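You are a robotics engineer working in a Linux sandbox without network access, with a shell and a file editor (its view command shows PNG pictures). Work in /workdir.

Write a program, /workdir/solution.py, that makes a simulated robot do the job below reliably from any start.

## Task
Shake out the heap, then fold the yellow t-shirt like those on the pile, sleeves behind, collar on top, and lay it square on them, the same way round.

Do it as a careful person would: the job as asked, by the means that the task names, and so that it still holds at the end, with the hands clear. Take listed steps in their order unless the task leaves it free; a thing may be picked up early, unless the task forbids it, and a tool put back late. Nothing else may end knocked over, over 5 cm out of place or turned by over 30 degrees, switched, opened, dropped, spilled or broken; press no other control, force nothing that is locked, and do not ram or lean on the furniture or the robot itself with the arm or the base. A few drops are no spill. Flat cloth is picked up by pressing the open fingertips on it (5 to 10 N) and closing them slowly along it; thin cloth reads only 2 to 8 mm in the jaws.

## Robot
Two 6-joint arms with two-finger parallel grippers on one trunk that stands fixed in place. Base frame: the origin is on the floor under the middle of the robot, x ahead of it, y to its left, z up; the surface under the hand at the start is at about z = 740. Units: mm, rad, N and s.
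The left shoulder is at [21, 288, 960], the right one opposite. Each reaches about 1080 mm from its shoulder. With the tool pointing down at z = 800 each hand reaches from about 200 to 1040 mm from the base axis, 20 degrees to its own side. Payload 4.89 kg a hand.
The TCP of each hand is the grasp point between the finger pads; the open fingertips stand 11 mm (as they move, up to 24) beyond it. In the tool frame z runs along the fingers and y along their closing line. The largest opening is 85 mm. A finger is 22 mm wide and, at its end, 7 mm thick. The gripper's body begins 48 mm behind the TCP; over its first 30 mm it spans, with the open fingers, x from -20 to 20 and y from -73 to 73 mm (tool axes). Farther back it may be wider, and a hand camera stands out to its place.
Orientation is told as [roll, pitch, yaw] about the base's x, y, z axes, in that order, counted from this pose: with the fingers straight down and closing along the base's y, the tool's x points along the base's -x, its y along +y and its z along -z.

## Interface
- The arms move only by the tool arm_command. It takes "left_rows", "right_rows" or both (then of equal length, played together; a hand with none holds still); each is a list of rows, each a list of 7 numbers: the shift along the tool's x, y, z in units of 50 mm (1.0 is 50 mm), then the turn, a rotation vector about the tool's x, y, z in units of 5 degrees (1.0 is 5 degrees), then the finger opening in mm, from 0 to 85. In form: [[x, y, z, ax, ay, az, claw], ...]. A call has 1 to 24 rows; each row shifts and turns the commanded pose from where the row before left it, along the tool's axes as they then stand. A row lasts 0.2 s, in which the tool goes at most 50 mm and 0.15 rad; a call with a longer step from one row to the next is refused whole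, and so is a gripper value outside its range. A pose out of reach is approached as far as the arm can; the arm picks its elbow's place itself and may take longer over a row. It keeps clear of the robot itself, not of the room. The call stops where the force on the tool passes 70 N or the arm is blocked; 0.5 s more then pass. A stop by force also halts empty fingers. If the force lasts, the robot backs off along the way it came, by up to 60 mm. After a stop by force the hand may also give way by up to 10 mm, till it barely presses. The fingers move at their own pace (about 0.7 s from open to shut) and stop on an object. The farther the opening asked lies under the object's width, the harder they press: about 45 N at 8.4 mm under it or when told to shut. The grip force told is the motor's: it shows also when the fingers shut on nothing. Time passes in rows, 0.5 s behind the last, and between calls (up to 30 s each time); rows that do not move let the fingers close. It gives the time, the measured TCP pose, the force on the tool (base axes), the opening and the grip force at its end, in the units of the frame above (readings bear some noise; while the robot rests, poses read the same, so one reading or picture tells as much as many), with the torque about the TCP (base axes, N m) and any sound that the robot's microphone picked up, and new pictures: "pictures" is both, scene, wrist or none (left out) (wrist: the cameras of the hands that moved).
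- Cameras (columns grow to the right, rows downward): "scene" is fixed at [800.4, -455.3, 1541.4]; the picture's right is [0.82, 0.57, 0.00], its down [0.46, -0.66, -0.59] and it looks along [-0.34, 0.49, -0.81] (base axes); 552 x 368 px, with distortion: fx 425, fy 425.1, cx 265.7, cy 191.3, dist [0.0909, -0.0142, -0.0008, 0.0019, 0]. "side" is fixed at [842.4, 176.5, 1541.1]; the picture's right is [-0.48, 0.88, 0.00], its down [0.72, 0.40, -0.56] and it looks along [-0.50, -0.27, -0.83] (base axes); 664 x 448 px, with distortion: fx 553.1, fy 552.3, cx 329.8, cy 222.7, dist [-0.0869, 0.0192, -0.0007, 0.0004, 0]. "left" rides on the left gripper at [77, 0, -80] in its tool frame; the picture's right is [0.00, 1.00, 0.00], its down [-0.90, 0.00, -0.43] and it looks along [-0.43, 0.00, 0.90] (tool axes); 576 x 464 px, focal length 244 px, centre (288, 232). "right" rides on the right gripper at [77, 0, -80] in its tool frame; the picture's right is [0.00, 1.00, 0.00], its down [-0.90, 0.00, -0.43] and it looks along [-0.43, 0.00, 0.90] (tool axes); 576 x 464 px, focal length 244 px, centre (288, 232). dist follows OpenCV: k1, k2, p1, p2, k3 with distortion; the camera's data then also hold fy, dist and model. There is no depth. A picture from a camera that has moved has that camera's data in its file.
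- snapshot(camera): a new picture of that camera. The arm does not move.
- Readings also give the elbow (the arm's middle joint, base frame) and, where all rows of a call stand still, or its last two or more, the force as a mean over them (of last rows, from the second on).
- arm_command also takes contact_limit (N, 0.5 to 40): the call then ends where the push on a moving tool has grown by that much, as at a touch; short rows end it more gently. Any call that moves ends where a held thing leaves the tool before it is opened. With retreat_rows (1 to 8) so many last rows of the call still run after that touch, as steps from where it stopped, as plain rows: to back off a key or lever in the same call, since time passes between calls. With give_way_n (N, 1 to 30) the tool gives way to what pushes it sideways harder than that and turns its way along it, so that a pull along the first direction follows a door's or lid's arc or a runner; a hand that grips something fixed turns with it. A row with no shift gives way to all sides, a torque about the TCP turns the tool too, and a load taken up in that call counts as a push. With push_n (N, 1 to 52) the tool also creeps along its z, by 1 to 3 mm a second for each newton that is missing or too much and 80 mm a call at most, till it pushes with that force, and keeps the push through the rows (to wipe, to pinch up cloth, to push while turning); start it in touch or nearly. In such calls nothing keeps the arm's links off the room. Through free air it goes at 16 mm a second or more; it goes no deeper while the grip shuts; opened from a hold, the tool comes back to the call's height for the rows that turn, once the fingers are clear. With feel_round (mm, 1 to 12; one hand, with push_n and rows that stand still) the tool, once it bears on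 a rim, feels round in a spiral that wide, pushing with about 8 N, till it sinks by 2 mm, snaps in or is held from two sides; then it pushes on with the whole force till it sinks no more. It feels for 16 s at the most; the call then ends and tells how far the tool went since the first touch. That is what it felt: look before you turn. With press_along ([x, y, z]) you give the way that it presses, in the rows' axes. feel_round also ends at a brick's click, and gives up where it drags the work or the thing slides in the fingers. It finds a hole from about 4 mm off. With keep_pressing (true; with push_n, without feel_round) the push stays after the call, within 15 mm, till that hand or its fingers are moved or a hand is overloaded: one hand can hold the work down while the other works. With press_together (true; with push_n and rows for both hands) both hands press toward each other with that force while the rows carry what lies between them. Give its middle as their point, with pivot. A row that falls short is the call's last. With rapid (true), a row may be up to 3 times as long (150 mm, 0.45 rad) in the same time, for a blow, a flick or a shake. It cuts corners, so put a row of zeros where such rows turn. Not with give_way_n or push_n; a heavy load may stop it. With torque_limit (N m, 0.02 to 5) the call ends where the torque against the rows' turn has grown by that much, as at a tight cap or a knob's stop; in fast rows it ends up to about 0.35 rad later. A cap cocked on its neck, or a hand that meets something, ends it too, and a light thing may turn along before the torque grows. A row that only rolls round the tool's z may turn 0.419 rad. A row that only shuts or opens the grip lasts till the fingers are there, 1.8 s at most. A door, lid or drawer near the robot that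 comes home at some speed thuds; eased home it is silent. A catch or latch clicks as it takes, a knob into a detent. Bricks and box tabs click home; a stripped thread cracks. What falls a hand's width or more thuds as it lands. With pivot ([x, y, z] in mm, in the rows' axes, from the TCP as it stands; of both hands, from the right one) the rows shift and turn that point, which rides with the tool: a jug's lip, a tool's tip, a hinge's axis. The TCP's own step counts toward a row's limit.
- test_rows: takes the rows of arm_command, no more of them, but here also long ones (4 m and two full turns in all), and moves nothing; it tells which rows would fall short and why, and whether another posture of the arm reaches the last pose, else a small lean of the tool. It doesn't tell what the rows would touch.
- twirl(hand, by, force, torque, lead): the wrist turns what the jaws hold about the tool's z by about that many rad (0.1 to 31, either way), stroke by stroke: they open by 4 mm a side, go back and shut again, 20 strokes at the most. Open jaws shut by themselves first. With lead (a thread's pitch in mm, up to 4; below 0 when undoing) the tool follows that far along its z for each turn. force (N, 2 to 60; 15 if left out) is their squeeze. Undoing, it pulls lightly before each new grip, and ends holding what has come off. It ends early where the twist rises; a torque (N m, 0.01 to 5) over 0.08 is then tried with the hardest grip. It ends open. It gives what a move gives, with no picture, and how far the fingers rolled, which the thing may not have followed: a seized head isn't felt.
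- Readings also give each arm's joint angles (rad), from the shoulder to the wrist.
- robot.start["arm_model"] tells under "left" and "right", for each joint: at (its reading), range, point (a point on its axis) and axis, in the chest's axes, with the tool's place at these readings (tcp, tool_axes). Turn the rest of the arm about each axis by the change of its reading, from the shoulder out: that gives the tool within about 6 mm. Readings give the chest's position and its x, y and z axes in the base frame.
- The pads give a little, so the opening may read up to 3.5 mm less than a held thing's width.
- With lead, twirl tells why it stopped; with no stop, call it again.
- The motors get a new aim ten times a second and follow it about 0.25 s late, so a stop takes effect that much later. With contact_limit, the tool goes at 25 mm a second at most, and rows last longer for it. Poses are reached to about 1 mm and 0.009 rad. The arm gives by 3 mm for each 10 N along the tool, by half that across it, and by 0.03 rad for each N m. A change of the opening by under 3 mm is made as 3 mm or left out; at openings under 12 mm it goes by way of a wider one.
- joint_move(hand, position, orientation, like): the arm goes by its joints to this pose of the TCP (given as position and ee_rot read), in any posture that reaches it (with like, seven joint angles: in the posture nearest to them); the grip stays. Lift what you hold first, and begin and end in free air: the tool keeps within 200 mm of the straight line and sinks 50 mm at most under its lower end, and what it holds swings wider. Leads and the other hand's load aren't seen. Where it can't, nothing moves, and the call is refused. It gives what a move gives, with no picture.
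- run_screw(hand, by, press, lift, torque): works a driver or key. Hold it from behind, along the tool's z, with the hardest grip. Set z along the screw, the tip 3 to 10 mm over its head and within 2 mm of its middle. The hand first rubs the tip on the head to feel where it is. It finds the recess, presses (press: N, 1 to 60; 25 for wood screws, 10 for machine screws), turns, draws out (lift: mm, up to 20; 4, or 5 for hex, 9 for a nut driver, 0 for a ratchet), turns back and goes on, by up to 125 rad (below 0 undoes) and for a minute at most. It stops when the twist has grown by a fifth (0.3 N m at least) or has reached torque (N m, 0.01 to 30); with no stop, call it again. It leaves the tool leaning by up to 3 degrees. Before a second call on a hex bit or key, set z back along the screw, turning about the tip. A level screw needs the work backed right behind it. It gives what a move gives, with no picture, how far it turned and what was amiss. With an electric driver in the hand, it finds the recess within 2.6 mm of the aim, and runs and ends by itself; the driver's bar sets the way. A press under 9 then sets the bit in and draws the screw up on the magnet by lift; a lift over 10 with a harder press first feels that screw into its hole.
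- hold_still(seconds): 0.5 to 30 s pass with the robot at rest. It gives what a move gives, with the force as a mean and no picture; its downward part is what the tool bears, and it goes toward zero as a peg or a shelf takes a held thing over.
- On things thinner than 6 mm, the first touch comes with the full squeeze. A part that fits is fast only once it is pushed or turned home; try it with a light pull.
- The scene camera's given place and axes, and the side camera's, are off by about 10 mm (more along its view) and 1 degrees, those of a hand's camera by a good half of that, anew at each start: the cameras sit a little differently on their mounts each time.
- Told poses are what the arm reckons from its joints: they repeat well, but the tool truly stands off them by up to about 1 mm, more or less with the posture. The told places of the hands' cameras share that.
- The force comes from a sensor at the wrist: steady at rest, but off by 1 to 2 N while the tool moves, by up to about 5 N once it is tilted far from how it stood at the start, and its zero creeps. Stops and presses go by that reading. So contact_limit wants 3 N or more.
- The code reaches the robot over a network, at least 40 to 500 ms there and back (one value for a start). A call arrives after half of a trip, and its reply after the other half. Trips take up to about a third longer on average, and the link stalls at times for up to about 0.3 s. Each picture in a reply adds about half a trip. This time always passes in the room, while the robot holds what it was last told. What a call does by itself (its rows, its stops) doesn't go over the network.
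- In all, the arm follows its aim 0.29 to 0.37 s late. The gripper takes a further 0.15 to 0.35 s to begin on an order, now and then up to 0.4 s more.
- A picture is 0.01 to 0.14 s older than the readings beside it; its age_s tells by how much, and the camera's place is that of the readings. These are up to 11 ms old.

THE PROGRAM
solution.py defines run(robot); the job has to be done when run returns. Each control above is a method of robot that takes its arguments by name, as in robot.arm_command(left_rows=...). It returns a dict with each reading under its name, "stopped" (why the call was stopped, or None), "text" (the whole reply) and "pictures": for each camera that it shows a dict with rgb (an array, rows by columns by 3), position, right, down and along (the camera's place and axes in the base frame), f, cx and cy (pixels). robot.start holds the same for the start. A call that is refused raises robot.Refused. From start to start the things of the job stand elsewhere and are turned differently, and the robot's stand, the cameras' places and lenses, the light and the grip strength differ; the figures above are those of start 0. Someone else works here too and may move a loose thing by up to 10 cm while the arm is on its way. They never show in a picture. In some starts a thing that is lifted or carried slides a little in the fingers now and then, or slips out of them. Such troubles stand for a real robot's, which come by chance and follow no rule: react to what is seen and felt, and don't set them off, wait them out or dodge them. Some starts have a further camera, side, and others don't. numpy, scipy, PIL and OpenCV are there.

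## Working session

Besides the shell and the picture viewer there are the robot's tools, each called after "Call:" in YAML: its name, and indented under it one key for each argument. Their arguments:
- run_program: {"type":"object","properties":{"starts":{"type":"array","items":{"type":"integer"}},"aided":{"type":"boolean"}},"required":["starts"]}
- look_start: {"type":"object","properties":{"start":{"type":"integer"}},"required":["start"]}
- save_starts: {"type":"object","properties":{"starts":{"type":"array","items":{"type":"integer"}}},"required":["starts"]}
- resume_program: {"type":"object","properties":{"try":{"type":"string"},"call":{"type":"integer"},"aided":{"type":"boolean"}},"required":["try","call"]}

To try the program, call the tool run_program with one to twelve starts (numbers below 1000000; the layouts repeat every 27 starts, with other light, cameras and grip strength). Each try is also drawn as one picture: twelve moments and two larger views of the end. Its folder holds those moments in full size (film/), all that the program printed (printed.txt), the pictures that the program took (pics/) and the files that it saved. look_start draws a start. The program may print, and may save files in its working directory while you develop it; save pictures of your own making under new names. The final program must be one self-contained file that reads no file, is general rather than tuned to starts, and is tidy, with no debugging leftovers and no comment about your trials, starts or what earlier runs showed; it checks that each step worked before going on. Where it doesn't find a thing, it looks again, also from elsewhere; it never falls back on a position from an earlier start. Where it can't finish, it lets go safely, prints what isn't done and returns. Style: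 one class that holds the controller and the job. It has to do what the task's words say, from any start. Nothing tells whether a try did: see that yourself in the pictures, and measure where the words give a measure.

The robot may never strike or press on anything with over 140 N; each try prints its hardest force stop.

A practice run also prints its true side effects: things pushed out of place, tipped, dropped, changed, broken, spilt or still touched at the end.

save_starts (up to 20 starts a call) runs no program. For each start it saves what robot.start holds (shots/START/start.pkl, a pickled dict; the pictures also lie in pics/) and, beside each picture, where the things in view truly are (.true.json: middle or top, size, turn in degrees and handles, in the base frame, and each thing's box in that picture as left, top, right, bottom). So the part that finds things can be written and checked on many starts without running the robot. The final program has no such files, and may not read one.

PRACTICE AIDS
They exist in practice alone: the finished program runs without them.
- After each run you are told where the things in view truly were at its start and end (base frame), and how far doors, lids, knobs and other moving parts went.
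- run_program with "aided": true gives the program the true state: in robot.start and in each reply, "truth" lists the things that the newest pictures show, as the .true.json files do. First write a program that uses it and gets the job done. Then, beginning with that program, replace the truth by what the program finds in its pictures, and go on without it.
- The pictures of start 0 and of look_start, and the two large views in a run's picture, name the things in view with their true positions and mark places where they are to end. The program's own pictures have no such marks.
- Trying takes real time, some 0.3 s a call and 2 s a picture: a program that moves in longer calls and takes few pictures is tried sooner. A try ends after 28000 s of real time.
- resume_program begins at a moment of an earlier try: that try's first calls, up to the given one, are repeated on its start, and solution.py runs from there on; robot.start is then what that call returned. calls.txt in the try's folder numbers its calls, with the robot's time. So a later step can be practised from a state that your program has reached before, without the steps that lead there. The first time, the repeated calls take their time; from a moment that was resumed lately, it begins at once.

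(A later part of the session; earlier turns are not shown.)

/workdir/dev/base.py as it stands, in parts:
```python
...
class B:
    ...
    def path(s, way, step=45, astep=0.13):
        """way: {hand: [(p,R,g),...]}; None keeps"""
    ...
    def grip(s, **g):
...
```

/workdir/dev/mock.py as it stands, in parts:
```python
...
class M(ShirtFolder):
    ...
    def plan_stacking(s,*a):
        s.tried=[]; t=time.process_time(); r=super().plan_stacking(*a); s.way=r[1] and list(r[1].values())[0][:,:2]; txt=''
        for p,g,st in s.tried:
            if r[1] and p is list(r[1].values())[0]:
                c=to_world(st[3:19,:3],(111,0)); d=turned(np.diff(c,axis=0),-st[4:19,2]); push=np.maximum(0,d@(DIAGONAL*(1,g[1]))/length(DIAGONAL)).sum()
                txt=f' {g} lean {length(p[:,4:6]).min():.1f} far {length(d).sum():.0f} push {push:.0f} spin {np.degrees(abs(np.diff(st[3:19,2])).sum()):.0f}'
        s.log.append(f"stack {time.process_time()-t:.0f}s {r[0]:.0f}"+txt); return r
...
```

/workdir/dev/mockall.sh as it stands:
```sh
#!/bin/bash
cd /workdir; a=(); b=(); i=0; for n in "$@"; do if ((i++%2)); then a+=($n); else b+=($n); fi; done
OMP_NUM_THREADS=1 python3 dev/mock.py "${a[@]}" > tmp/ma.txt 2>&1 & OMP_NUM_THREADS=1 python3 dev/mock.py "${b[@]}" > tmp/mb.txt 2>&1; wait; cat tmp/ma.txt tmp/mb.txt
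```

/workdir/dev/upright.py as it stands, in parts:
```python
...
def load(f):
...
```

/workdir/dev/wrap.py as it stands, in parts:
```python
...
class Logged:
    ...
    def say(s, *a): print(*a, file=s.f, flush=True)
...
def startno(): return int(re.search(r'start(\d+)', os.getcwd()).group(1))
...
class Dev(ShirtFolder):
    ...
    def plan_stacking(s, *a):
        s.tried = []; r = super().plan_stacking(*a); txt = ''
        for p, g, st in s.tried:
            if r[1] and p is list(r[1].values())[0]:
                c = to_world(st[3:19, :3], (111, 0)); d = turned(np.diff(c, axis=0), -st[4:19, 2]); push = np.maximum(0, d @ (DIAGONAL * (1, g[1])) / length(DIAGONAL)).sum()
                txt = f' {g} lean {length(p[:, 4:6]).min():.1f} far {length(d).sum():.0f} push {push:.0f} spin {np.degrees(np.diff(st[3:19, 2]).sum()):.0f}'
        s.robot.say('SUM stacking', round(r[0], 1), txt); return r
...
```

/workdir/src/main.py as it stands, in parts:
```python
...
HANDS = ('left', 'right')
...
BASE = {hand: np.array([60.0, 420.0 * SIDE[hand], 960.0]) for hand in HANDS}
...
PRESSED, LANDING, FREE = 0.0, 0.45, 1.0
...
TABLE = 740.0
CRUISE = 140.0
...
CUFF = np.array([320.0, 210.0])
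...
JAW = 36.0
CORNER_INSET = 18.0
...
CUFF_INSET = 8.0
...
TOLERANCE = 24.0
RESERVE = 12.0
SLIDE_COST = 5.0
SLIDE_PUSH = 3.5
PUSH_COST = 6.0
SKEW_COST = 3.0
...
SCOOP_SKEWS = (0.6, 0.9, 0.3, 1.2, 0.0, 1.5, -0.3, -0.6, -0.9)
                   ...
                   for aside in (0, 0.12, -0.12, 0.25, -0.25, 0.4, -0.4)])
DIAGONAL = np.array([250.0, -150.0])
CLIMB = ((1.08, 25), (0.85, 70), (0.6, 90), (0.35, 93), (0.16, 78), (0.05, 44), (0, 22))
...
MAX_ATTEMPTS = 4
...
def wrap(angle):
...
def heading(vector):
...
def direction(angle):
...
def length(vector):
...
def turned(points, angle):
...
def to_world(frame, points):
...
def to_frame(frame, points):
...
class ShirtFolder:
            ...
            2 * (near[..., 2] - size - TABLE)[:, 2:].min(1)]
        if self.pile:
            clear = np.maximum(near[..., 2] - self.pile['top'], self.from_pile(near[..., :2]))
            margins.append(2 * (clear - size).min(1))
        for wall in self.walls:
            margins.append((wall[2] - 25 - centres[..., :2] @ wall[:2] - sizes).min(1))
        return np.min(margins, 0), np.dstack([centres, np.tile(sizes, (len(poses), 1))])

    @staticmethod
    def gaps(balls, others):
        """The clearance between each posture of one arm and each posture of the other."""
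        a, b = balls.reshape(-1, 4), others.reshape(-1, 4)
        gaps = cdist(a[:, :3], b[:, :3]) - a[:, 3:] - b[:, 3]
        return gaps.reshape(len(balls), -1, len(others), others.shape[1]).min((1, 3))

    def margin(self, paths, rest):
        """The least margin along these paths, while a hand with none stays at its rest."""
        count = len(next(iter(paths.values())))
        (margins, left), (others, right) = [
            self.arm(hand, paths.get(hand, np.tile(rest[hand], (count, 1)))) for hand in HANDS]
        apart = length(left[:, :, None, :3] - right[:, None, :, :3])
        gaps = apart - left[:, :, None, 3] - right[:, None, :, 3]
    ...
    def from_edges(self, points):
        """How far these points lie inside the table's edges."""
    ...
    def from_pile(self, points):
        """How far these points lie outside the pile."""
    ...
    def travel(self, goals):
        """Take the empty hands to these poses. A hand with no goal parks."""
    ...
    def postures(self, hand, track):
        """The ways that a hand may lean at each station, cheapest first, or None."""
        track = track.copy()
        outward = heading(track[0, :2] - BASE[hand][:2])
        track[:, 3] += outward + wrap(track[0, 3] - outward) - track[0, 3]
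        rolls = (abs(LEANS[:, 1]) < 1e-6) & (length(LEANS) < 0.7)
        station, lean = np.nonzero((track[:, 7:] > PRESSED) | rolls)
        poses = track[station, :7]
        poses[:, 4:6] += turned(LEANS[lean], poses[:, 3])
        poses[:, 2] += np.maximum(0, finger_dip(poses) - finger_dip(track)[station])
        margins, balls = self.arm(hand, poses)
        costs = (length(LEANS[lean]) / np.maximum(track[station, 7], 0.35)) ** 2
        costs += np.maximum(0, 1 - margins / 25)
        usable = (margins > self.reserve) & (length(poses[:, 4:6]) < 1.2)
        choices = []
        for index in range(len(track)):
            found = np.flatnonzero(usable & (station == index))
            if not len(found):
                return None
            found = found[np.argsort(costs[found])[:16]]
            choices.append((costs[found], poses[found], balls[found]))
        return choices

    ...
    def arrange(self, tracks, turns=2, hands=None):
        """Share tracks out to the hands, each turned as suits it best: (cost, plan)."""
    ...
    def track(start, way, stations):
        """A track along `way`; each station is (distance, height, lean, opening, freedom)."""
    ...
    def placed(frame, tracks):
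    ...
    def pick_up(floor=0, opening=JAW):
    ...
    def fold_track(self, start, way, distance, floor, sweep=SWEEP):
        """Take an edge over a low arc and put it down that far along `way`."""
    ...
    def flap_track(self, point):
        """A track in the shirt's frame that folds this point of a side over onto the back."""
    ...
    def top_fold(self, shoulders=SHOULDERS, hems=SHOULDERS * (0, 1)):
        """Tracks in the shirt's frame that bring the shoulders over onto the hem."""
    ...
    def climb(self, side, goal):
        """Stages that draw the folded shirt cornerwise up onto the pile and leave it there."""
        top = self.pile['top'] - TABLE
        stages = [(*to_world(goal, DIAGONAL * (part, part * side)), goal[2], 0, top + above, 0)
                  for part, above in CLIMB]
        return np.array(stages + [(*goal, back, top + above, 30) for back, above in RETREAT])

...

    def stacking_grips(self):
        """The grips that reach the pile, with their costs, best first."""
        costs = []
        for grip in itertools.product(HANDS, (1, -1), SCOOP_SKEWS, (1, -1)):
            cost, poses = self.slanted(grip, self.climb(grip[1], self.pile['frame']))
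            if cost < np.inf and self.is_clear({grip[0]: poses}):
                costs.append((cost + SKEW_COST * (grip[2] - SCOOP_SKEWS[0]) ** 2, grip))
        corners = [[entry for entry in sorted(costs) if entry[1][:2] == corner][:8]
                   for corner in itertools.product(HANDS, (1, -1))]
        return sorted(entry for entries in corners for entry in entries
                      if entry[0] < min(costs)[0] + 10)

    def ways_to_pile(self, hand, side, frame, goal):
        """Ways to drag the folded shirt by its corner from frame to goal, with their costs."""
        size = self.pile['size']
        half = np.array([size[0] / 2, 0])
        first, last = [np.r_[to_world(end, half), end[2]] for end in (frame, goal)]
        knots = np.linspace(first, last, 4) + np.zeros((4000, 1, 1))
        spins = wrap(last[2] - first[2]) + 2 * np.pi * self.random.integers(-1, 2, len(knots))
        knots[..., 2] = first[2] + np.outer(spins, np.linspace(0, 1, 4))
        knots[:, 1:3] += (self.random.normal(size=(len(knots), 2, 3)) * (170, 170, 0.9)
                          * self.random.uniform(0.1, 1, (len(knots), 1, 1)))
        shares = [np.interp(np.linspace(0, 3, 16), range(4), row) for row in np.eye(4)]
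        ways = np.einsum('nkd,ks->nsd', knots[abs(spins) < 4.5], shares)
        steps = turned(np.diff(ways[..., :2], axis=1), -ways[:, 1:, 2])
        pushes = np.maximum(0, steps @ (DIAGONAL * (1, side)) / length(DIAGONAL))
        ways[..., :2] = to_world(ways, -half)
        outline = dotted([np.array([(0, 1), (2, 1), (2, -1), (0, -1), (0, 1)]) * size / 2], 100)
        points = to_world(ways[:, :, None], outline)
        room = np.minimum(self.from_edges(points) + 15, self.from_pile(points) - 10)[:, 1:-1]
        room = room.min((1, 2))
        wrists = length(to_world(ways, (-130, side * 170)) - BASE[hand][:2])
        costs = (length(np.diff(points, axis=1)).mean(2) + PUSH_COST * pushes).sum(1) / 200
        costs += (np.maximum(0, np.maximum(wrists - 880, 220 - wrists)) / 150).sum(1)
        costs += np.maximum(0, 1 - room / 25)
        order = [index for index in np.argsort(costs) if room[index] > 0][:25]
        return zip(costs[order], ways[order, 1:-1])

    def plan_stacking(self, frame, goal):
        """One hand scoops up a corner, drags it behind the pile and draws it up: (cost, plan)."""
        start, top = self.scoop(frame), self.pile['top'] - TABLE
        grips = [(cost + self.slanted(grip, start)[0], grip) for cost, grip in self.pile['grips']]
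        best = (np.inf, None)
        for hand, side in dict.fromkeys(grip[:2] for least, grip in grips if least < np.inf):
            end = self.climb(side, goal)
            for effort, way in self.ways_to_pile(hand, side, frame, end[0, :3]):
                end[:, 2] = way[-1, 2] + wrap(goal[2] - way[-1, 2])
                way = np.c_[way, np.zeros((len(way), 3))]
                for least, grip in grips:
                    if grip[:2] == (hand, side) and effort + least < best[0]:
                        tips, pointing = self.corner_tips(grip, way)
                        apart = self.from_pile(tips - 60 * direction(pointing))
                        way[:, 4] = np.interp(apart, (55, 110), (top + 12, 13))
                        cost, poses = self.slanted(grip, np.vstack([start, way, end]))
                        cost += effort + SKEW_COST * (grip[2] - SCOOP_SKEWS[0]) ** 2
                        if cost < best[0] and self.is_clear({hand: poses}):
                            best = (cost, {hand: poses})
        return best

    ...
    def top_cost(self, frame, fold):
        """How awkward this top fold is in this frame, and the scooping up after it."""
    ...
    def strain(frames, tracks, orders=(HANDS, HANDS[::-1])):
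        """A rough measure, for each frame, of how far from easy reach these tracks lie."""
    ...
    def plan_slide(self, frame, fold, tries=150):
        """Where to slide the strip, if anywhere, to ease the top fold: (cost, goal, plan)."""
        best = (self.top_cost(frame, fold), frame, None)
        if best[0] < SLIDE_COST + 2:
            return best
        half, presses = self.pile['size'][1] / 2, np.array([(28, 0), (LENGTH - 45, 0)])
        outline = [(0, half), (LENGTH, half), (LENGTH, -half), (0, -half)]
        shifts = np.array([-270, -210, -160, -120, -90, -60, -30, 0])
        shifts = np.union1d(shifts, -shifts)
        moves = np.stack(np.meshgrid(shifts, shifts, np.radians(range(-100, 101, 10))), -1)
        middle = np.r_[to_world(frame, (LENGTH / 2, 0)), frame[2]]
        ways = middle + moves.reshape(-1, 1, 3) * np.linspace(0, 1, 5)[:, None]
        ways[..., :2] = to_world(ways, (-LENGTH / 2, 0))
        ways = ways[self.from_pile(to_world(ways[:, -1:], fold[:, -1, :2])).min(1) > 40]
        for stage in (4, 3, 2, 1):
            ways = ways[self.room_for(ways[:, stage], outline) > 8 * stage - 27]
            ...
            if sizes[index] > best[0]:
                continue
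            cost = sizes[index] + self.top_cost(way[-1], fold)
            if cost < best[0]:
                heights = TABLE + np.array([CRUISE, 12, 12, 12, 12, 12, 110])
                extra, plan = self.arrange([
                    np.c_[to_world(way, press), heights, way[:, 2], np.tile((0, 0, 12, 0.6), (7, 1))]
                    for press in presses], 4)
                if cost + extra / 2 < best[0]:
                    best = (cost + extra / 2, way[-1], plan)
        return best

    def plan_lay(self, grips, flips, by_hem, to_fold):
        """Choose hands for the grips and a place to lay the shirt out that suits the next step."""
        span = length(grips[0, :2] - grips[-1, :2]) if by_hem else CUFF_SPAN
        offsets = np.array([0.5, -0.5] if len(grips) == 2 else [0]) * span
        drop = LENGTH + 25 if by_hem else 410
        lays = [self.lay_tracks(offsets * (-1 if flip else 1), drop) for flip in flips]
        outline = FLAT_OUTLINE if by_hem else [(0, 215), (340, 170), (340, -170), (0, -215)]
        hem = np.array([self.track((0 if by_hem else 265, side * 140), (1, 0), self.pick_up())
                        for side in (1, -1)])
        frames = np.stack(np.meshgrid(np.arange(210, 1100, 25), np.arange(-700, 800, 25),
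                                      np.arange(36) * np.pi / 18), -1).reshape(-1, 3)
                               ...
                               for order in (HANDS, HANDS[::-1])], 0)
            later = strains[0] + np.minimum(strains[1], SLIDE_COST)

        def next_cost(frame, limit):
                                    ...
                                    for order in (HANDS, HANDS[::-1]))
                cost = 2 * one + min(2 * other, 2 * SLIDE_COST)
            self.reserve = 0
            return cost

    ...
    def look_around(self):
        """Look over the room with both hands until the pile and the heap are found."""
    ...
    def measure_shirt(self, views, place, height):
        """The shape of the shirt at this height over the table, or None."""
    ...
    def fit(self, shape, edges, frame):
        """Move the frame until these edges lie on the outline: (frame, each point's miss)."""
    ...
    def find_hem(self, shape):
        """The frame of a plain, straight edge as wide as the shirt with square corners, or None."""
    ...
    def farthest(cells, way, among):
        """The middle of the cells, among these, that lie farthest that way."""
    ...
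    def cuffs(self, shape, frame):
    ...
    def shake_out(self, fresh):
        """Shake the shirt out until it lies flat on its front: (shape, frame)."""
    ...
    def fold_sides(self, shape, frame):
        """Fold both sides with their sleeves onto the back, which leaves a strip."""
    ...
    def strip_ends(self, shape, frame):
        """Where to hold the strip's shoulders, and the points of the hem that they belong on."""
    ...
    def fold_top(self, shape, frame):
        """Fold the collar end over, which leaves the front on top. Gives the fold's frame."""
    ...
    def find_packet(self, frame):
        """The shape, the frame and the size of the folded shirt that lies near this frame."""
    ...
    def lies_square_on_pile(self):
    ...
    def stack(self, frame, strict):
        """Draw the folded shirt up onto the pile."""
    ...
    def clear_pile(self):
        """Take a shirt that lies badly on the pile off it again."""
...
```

View /workdir/tmp/v.jpg

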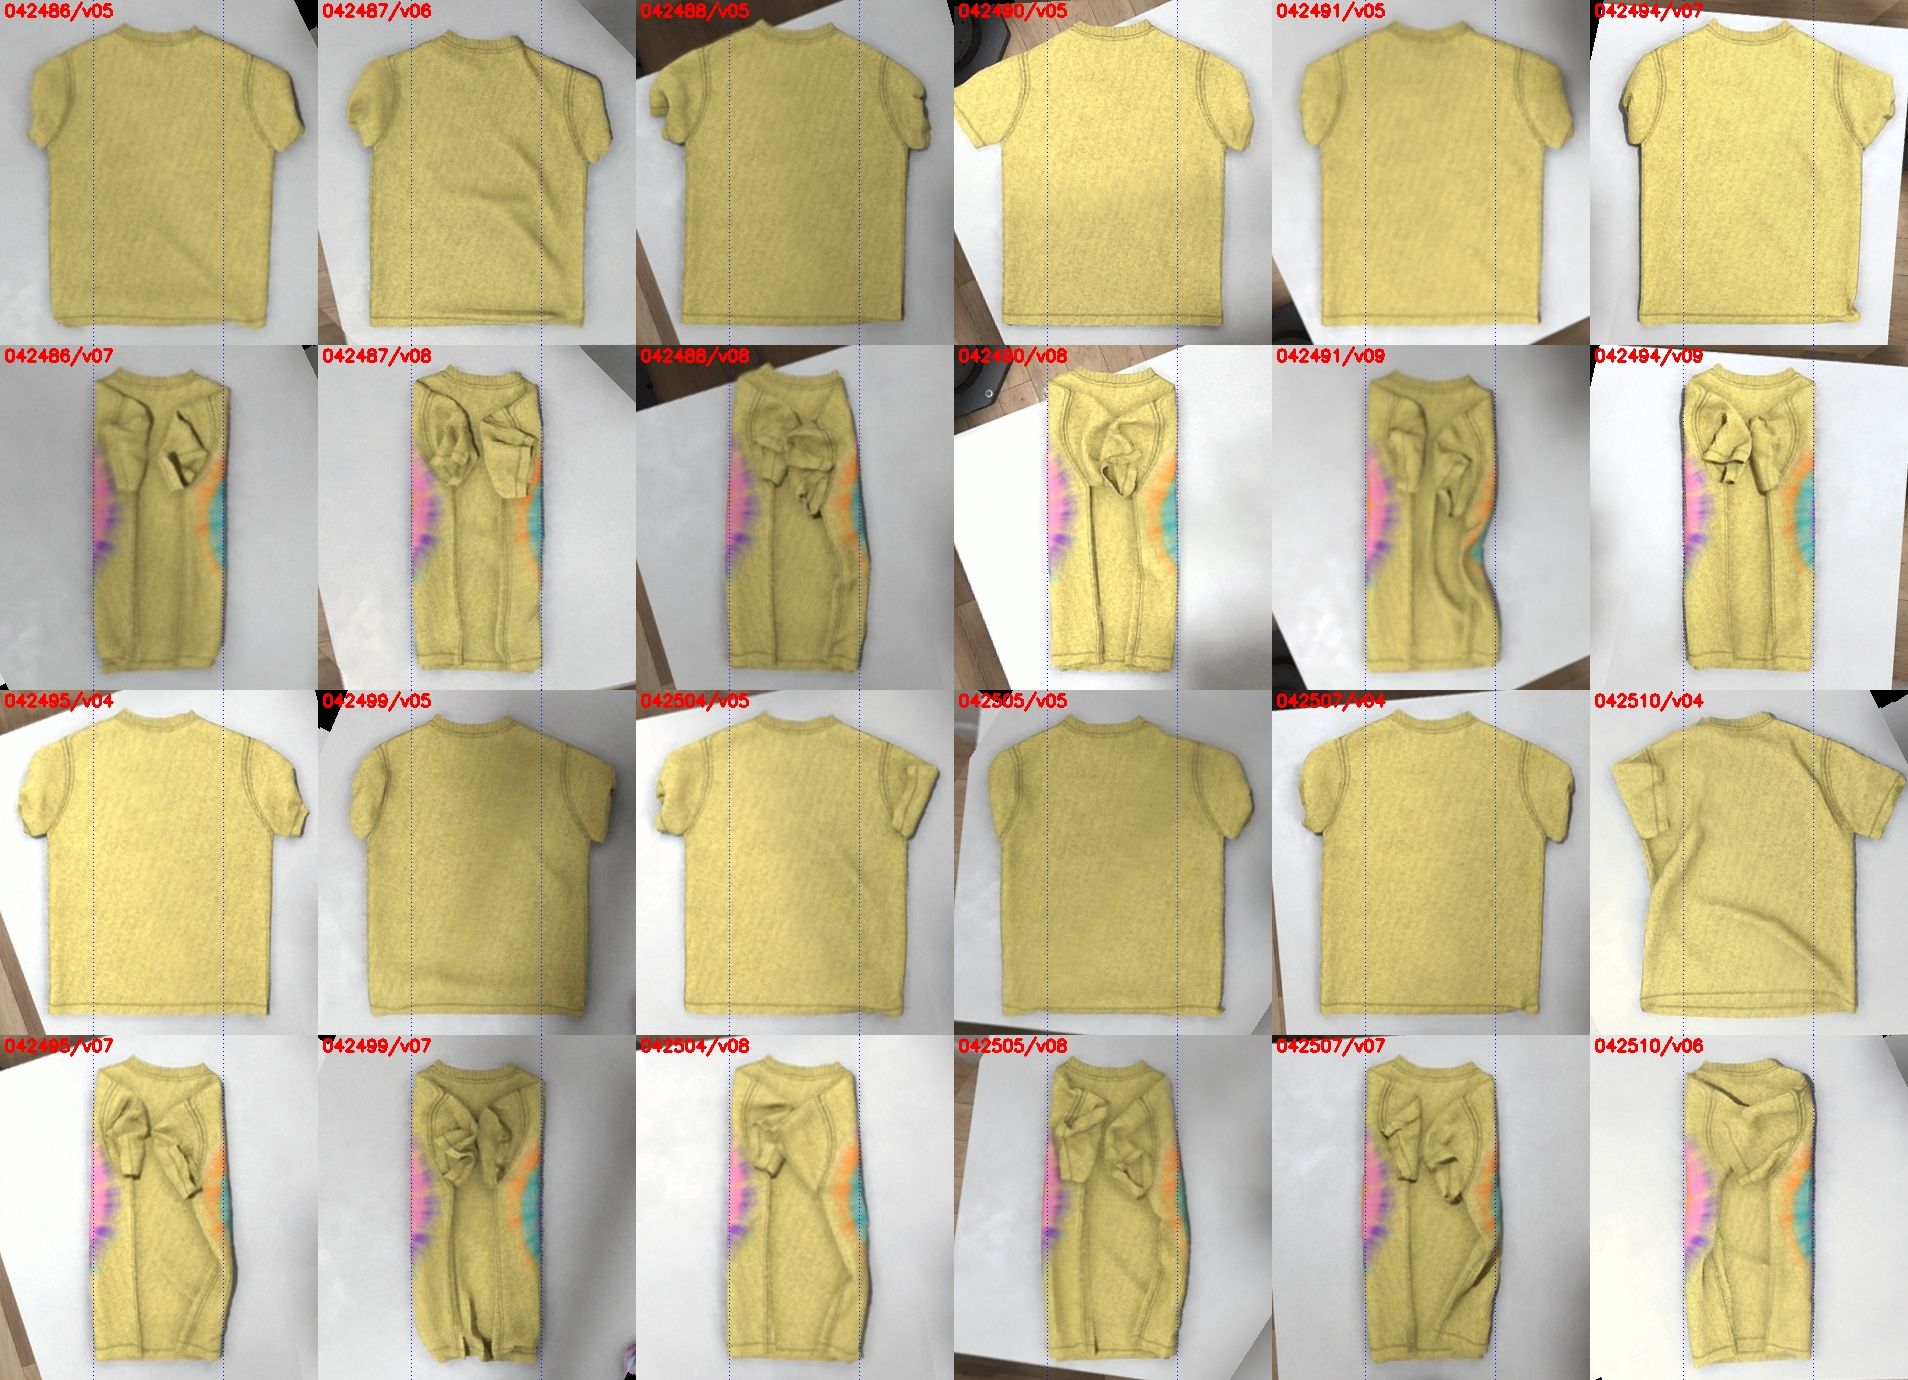

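```bash
cd /workdir; cat > tmp/d5.py <<'E'
import sys; sys.path.insert(0,'/workdir/dev')
from upright import *
np.set_printoptions(precision=1,suppress=True,linewidth=200)
s,views,D=load('runs/042_start510/v03.pkl')
sh=s.measure_shirt(views,D['place'],3); fr=s.find_hem(sh); print(fr)
pts=to_world(fr,s.cuffs(sh,fr)[::-1]); print(pts,s.from_edges(pts),s.from_pile(pts))
inward=heading(sh['cells'].mean(0)-pts); grips=np.c_[pts+CORNER_INSET*direction(inward),inward,np.tile((0,JAW),(2,1))]
for h in (HANDS,HANDS[::-1]): print(h,s.arrange([s.track(g[:2],direction(g[2]),s.pick_up()) for g in grips],8,h)[0])
for h in HANDS: print(h,[s.arrange([s.track(g[:2],direction(g[2]),s.pick_up())],8,(h,))[0] for g in grips])
E
python3 tmp/d5.py; grep -A22 "^> fold " runs/042_start499/log.txt | cut -c1-130 | sed -n 1,46p
```

```text
[623.  -47.4  -1.5]
[[ 391.4 -360.7]
 [ 840.9 -289.6]] [ 58.9 291.6] [ 97.2 261.2]
('left', 'right') inf
('right', 'left') inf
left [np.float64(2.2496396739927864e-32), inf]
right [np.float64(0.30515698012143844), np.float64(0.0)]
> fold (after call 79)
> pinch (after call 79)
#80 t=206 real=5 n=12 l [743, 54, 903] g=36.4 F=1 r [415, 77, 903] g=36.0 F=1 rapid 
#81 t=208 real=7 n=5 l [742, 54, 768] g=36.4 F=0 r [416, 76, 768] g=36.0 F=1 
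#82 t=211 real=32 n=4 l [743, 55, 766] g=4.1 F=8 r [416, 77, 766] g=2.4 F=7 push_n 
< pinch True
> set_down (after call 82)
#83 t=214 real=41 n=8 l [735, 230, 782] g=4.1 F=2 r [411, 190, 775] g=2.4 F=1 
#84 t=215 real=25 n=1 l [735, 230, 782] g=22.0 F=2 r [411, 189, 775] g=22.0 F=1 
#85 t=217 real=22 n=4 l [734, 265, 779] g=22.0 F=0 r [409, 225, 773] g=22.0 F=1 
#86 t=219 real=19 n=4 l [734, 266, 912] g=22.0 F=0 r [410, 226, 907] g=22.4 F=1 
< set_down True
#87 t=223 real=6 n=13 l [590, 183, 1132] g=84.8 F=1 r [430, -560, 1086] g=85.3 F=1 rapid 
#90 t=228 real=5 n=12 l [628, 296, 1134] g=84.8 F=0 r [430, -560, 1085] g=85.3 F=1 rapid 
   T [[396, 189, 747], [381, 366, 742], [679, 384, 747], [705, 240, 770], [810, 248, 742]] box [[381, 366], [386, 140], [802, 152]
   fit 3 [390.6 217.8   4. ] 3.2 11.7
> fold (after call 92)
> pinch (after call 92)
#93 t=235 real=7 n=18 l [714, 410, 905] g=36.4 F=1 r [399, 365, 904] g=36.0 F=1 rapid 
#94 t=237 real=8 n=5 l [713, 410, 770] g=36.4 F=0 r [400, 365, 768] g=36.0 F=0 
#95 t=240 real=30 n=4 l [714, 410, 767] g=3.2 F=6 r [400, 365, 766] g=2.4 F=8 push_n 
< pinch True
> set_down (after call 95)
#96 t=242 real=40 n=7 l [722, 279, 782] g=3.2 F=1 r [405, 267, 775] g=2.4 F=2 
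#97 t=244 real=23 n=1 l [722, 280, 781] g=22.0 F=1 r [405, 266, 776] g=22.4 F=1 
#98 t=246 real=22 n=4 l [725, 244, 779] g=22.4 F=0 r [407, 231, 773] g=22.4 F=0 
#99 t=248 real=19 n=4 l [724, 244, 912] g=22.4 F=0 r [407, 231, 907] g=22.4 F=1 
< set_down True
#100 t=252 real=9 n=13 l [588, 176, 1132] g=85.3 F=0 r [429, -560, 1084] g=85.3 F=1 rapid 
#103 t=257 real=4 n=12 l [628, 290, 1133] g=85.3 F=1 r [430, -559, 1084] g=85.3 F=0 rapid 
   T [[400, 179, 747], [391, 239, 754], [686, 284, 756], [714, 207, 766], [809, 261, 742]] box [[380, 272], [393, 130], [803, 164]
   fit 3 [387.1 215.3   7. ] 2.4 7.9
   fit 4 [389.5 213.    6.2] 3.8 26.4
> fold_top (after call 105)
> fold (after call 105)
> pinch (after call 105)
#106 t=270 real=10 n=14 l [798, 326, 905] g=35.6 F=0 r [800, 170, 905] g=36.0 F=1 rapid 
#107 t=272 real=6 n=5 l [799, 326, 770] g=35.6 F=0 r [800, 175, 771] g=36.0 F=1 
#108 t=274 real=35 n=4 l [799, 326, 767] g=1.5 F=8 r [800, 177, 770] g=2.8 F=8 push_n 
< pinch True
> set_down (after call 108)
#109 t=279 real=82 n=19 l [367, 271, 783] g=1.5 F=1 r [363, 131, 780] g=2.8 F=1 
#110 t=281 real=28 n=1 l [367, 271, 783] g=21.6 F=1 r [364, 131, 781] g=21.6 F=1 
#111 t=283 real=18 n=4 l [340, 275, 782] g=21.6 F=0 r [339, 129, 780] g=21.6 F=1 
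#112 t=285 real=13 n=4 l [340, 275, 915] g=21.6 F=1 r [338, 129, 914] g=21.6 F=1 
< set_down True
```

```bash
cd /workdir; python3 - <<'E'
s=open('src/main.py').read()
def rep(a,b,n=1):
    global s
    assert s.count(a)==n,(a,s.count(a)); s=s.replace(a,b)
rep("DIAGONAL = np.array([250.0, -150.0])","DIAGONALS = {1: np.array([203.0, -207.0]), -1: np.array([247.0, 155.0])}\nCORNER_COSTS = {1: 2.0, -1: 0.0}")
rep("DIAGONAL * (part, part * side)","DIAGONALS[side] * part")
rep("steps @ (DIAGONAL * (1, side)) / length(DIAGONAL)","steps @ DIAGONALS[side] / length(DIAGONALS[side])")
rep("""                costs.append((cost + SKEW_COST * (grip[2] - SCOOP_SKEWS[0]) ** 2, grip))
""","""                costs.append((cost + self.grip_cost(grip), grip))
""")
rep("cost += effort + SKEW_COST * (grip[2] - SCOOP_SKEWS[0]) ** 2","cost += effort + self.grip_cost(grip)")
rep("""    def stacking_grips(self):
""","""    @staticmethod
    def grip_cost(grip):
        return CORNER_COSTS[grip[1]] + SKEW_COST * (grip[2] - SCOOP_SKEWS[0]) ** 2

    def stacking_grips(self):
""")
rep("""        track = track.copy()
        outward = heading(track[0, :2] - BASE[hand][:2])
""","""        if (self.from_edges(track[track[:, 7] == PRESSED, :2]) < EDGE_ROOM + self.reserve).any():
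            return None
        track = track.copy()
        outward = heading(track[0, :2] - BASE[hand][:2])
""")
rep("RESERVE = 12.0\n","RESERVE = 12.0\nEDGE_ROOM = 14.0\n")
rep("""        moves = np.stack(np.meshgrid(shifts, shifts, np.radians(range(-100, 101, 10))), -1)
""","""        moves = np.stack(np.meshgrid(shifts, shifts, np.radians(range(-100, 101, 10))), -1)
        moves[..., :2] = turned(moves[..., :2], frame[2])
""")
rep("""            cost = sizes[index] + self.top_cost(way[-1], fold)
            if cost < best[0]:
                heights = TABLE + np.array([CRUISE, 12, 12, 12, 12, 12, 110])
                extra, plan = self.arrange([
                    np.c_[to_world(way, press), heights, way[:, 2], np.tile((0, 0, 12, 0.6), (7, 1))]
                    for press in presses], 4)
                if cost + extra / 2 < best[0]:
                    best = (cost + extra / 2, way[-1], plan)
        return best
""","""            cost = sizes[index] + self.top_cost(way[-1], fold)
            if cost < best[0]:
                extra, plan = self.plan_presses(way, presses, steps[index])
                if cost + extra / 2 < best[0]:
                    best = (cost + extra / 2, way[-1], plan)
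        return best

    def plan_presses(self, way, presses, steps):
        \"\"\"Both hands slide the strip, or one alone if the other end only trails: (cost, plan).\"\"\"
        heights = TABLE + np.array([CRUISE, 12, 12, 12, 12, 12, 110])
        tracks = [np.c_[to_world(way, press), heights, way[:, 2], np.tile((0, 0, 12, 0.6), (7, 1))]
                  for press in presses]
        cost, plan = self.arrange(tracks, 4)
        lead = int(steps[:, 0].sum() > 0)
        if plan is None and abs(steps[1 - lead, 1]) < 20 and np.subtract(*abs(steps[lead])) > 0:
            cost, plan = self.arrange([tracks[lead]], 4)
            cost += SLIDE_COST
        return cost, plan
""")
rep("""                cost = 2 * one + min(2 * other, 2 * SLIDE_COST)
""","""                cost = 2 * one + min(2 * other, 2 * SLIDE_COST)
                cost += min(self.arrange(self.placed(frame, cuffs), 8)[0], 2 * SLIDE_COST)
""")
rep("""        hem = np.array([self.track((0 if by_hem else 265, side * 140), (1, 0), self.pick_up())
                        for side in (1, -1)])
""","""        ends = [(0, 140), CUFF] if by_hem else [(265, 140), (0, CUFF[1])]
        hem, cuffs = [np.array([self.track((along, side * across), (1, 0), self.pick_up())
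                                for side in (1, -1)]) for along, across in ends]
""")
rep("""            later = strains[0] + np.minimum(strains[1], SLIDE_COST)
""","""            later = strains[0] + np.minimum([strains[1], self.strain(frames, cuffs)], SLIDE_COST).sum(0)
""")
open('src/main.py','w').write(s)
for f in ('dev/wrap.py','dev/mock.py'):
    t=open(f).read(); t=t.replace("d @ (DIAGONAL * (1, g[1])) / length(DIAGONAL)","d @ DIAGONALS[g[1]] / 291").replace("d@(DIAGONAL*(1,g[1]))/length(DIAGONAL)","d@DIAGONALS[g[1]]/291"); open(f,'w').write(t)
E
cat > tmp/d5.py <<'E'
import sys; sys.path.insert(0,'/workdir/dev')
from upright import *
np.set_printoptions(precision=1,suppress=True,linewidth=200)
for f,fr in (('runs/042_start507/v07.pkl',(791.6,359.2,176.1)),('runs/042_start490/v08.pkl',(782,-298,111))):
    s,views,D=load(f); s.pile['grips']=s.stacking_grips()
    sh=s.measure_shirt(views,D['place'],4); fr=np.array(fr)/(1,1,57.3); fr=s.fit(sh,[[(370,93),(0,93),(0,-93),(370,-93)]],fr)[0]
    fold=s.top_fold(*s.strip_ends(sh,fr)); r=s.plan_slide(fr,fold); print(fr,r[0],r[1],r[2] and {h:p[[1,5],:2] for h,p in r[2].items()})
E
python3 tmp/d5.py; time dev/mockall.sh 24 4 0 13 5 2 2>&1 | cut -c1-400
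```

```text
[791.7 358.9   3.1] inf [791.7 358.9   3.1] None
[ 777.3 -304.1    2. ] 17.725938768311924 [923.5 -26.8   3.7] {'right': array([[ 766.1, -278.4],
       [ 900.2,  -42.3]]), 'left': array([[ 621.3,   54.5],
       [ 597.5, -242.7]])}
4 True sim 244 low 2 2c 4s 14 (610,-250,40) | 2c 2s 15 (835,-25,220) | 2HF 6s 26 (810,-300,120) | f2 | f2 | slide 4s 16 (714,-316,83) | f2 | stack 0s 6 ('right', -1, 0.3, 1) lean 0.8 far 505 push 39 spin 130
4 False sim 197 low 2 2c 4s 14 (610,-250,40) | 2HF 7s 25 (860,25,230) | f2 | f1 | f1 | f2 | stack 0s 3 ('right', -1, 0.3, -1) lean 0.8 far 315 push 0 spin 20
13 True sim 240 low 1 2c 7s 6 (535,450,270) | 2c 3s 12 (760,175,160) | 2HF 7s 12 (435,325,330) | f2 | f1 | f1 | f2 | stack 0s 9 ('left', 1, 1.2, -1) lean 0.4 far 667 push 1 spin 150
13 False sim 208 low 1 2c 7s 6 (535,450,270) | 2HF 12s 8 (435,200,350) | f2 | f1 | f1 | f2 | stack 0s 8 ('left', 1, 1.2, -1) lean 0.4 far 531 push 3 spin 164
2 True sim 268 low -9 2c 2s 13 (785,375,160) | 2c 2s 14 (435,375,350) | 2HF 11s 31 (810,375,180) | f2 | f1 | f1 | slide 3s 16 (744,209,130) | f2 | stack 0s 11 ('left', -1, -0.9, -1) lean 0.8 far 474 push 3 spin 221
2 False sim 226 low 2 2c 2s 13 (785,375,160) | 2HF 13s 30 (410,425,350) | f2 | f1 | f1 | slide 2s 16 (378,315,-5) | f2 | stack 0s 10 ('left', -1, -0.6, -1) lean 0.8 far 472 push 0 spin 88
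24 True sim 230 low 6 2c 7s 3 (610,-300,90) | 2c 6s 9 (585,-300,100) | 2HF 12s 4 (385,-175,0) | f2 | f2 | f2 | stack 0s 3 ('right', -1, 0.9, -1) lean 0.7 far 423 push 0 spin 181
24 False sim 194 low 6 2c 7s 3 (610,-300,90) | 2HF 12s 5 (385,-175,0) | f2 | f2 | f2 | stack 0s 3 ('right', -1, 0.9, -1) lean 0.7 far 442 push 0 spin 185
0 True sim 191 low -5 2c 11s 1 (510,25,270) | 2HF 10s 4 (385,-175,0) | f2 | f2 | f2 | stack 1s 8 ('right', -1, 1.5, -1) lean 0.6 far 350 push 1 spin 193
0 False sim 223 low -5 2c 11s 1 (510,25,270) | 2c 5s 2 (485,-350,70) | 2HF 14s 5 (385,-175,0) | f2 | f2 | f2 | stack 0s 8 ('right', -1, 1.5, -1) lean 0.6 far 363 push 0 spin 198
5 True sim 299 low -2 2c 5s 11 (510,-225,50) | 2c 6s 11 (760,25,220) | 2HF 8s 9 (460,-150,20) | 2HF 0s NONE | 2H 0s NONE | 2c 2s 11 (760,25,220) | 2HF 10s 9 (460,-150,20) | f2 | f2 | f2 | stack 0s 6 ('right', -1, 0.9, 1) lean 0.5 far 337 push 7 spin 138
5 False sim 182 low 4 2c 4s 11 (510,-225,50) | 2HF 7s 10 (710,125,260) | f2 | f2 | f2 | stack 0s 1 ('right', -1, 0.6, -1) lean 0.7 far 224 push 0 spin 18
real	2m48.889s
user	4m33.371s
sys	0m1.267s
```

```bash
cd /workdir; python3 - <<'E'
s=open('src/main.py').read()
def rep(a,b,n=1):
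    global s
    assert s.count(a)==n,(a,s.count(a)); s=s.replace(a,b)
rep("""        if (self.from_edges(track[track[:, 7] == PRESSED, :2]) < EDGE_ROOM + self.reserve).any():
            return None
""","""        fingers = to_world(track[1, [0, 1, 3]], [(0, JAW / 2), (0, -JAW / 2)])
        if track[1, 7] == PRESSED and self.from_edges(fingers).min() < 2 * self.reserve:
            return None
""")
rep("EDGE_ROOM = 14.0\n","")
rep(".min(1) > 40]",".min(1) > 28]")
open('src/main.py','w').write(s)
E
python3 tmp/d5.py; time dev/mockall.sh 5 2 21 18 2>&1 | cut -c1-400
```

```text
[791.7 358.9   3.1] 16.11904921261957 [761.7 361.    3.1] {'left': array([[763.7, 360.8],
       [733.8, 362.9]]), 'right': array([[401.6, 385.6],
       [371.6, 387.7]])}
[ 777.3 -304.1    2. ] 17.725938768311924 [923.5 -26.8   3.7] {'right': array([[ 766.1, -278.4],
       [ 900.2,  -42.3]]), 'left': array([[ 621.3,   54.5],
       [ 597.5, -242.7]])}
2 True sim 266 low 10 2c 2s 13 (785,375,160) | 2c 2s 14 (460,400,350) | 2HF 10s 30 (810,350,170) | f2 | f1 | f1 | slide 2s 17 (748,222,131) | f2 | stack 0s 11 ('left', -1, -0.9, -1) lean 0.8 far 463 push 3 spin 221
2 False sim 263 low 2 2c 2s 13 (785,375,160) | 2HF 11s 32 (460,525,330) | 2HF 10s 32 (410,450,350) | f2 | f1 | f1 | slide 2s 14 (396,389,-17) | f2 | stack 0s 9 ('left', -1, -0.6, -1) lean 0.8 far 407 push 4 spin 73
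18 True sim 243 low -1 2c 2s 12 (685,400,170) | 2c 2s 11 (360,425,350) | 2HF 7s 27 (735,400,170) | f2 | f1 | f1 | f2 | stack 0s 8 ('left', -1, -0.6, 1) lean 0.7 far 316 push 51 spin 127
18 False sim 210 low 6 2c 3s 12 (685,400,170) | 2HF 11s 32 (335,450,350) | f2 | f1 | f1 | f2 | stack 0s 5 ('left', -1, -0.3, -1) lean 0.8 far 358 push 0 spin 81
5 True sim 226 low 4 2c 4s 11 (510,-225,50) | 2c 5s 11 (760,25,220) | 2HF 9s 12 (710,-250,100) | f2 | f2 | f2 | stack 0s 5 ('right', -1, 0.9, -1) lean 0.5 far 308 push 11 spin 141
5 False sim 192 low 2 2c 4s 11 (510,-225,50) | 2HF 6s 15 (710,-250,100) | f2 | f2 | f2 | stack 1s 5 ('right', -1, 0.9, -1) lean 0.5 far 190 push 10 spin 142
21 True sim 235 low 4 2c 2s 11 (735,400,170) | 2c 2s 12 (410,400,350) | 2HF 8s 25 (785,350,170) | f2 | f1 | f1 | f2 | stack 0s 10 ('left', -1, -0.9, 1) lean 0.8 far 339 push 21 spin 112
21 False sim 223 low 5 2c 2s 11 (735,400,170) | 2HF 17s 30 (360,450,350) | f1 | f1 | f2 | slide 3s 16 (346,374,-8) | f2 | stack 0s 9 ('left', -1, -0.9, -1) lean 0.8 far 318 push 0 spin 66
real	1m37.606s
user	3m8.811s
sys	0m0.647s
```

```bash
cd /workdir; cat > dev/v15.py <<'E'
STARTS = [513, 514, 518, 522, 526, 521, 531, 525, 516, 519, 523, 520]
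def variant(cls):
    global MAX_LAYS, MAX_ATTEMPTS, CORNER_COSTS
    MAX_LAYS = 6; MAX_ATTEMPTS = 2; CORNER_COSTS = {1: 0, -1: 8}
    i = STARTS.index(startno()); kind = 'ABCDABCAABCD'[i]; stop = 'pile' if i < 8 else 'packet' if i < 10 else 'strip'
    class V(cls):
        def flaps(s, shape, frame, side):
            n = s.count[side] = s.count.get(side, 0) + 1
            if n > 2:
                r = super().flaps(shape, frame, side); s.robot.say('SUM extra pinch', side, r is not None); return r and r[:1]
            cells = to_frame(frame, shape['cells'])
            def edge(a): return s.flap_track((a, s.farthest(cells, (0, side), abs(cells[:, 0] - a) < 10)[1]))
            def cuff(): return s.flap_track(s.cuffs(shape, frame)[int(side < 0)] - (4, side * CUFF_INSET))
            def corner(to):
                p = s.farthest(cells, (-0.7, side), cells[:, 0] < 120); t = s.flap_track(p + (18, 0)); w = np.array([to, t[5, 1]]) - t[0, :2]
                s.robot.say('   corner', p); return s.fold_track(t[0, :2], w / length(w), length(w), 4)
            seq = dict(A=[cuff, lambda: corner(18)], B=[cuff, lambda: edge(70)], C=[lambda: edge(120), cuff], D=[lambda: corner(40), cuff])[kind]
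            return [seq[n - 1]()]
        def attempt(s, number):
            s.count = {}; s.robot.say('SUM attempt', number, kind, stop)
            if number:
                s.clear_pile(); s.shake_out(False); s.robot.say('SUM flat again'); return
            s.look_around(); strip = s.fold_sides(*s.shake_out(True))
            if stop == 'strip': s.robot.say('> fold_top')
            else:
                f = s.fold_top(*strip)
                if stop == 'pile': s.stack(f, False); s.lies_square_on_pile(); s.travel({})
                else: s.find_packet(f)
            raise RuntimeError('forced')
    return V
E
cp src/main.py src/main_043.py; cat src/main.py dev/wrap.py dev/v15.py > solution.py
```

```text
(no output)
```

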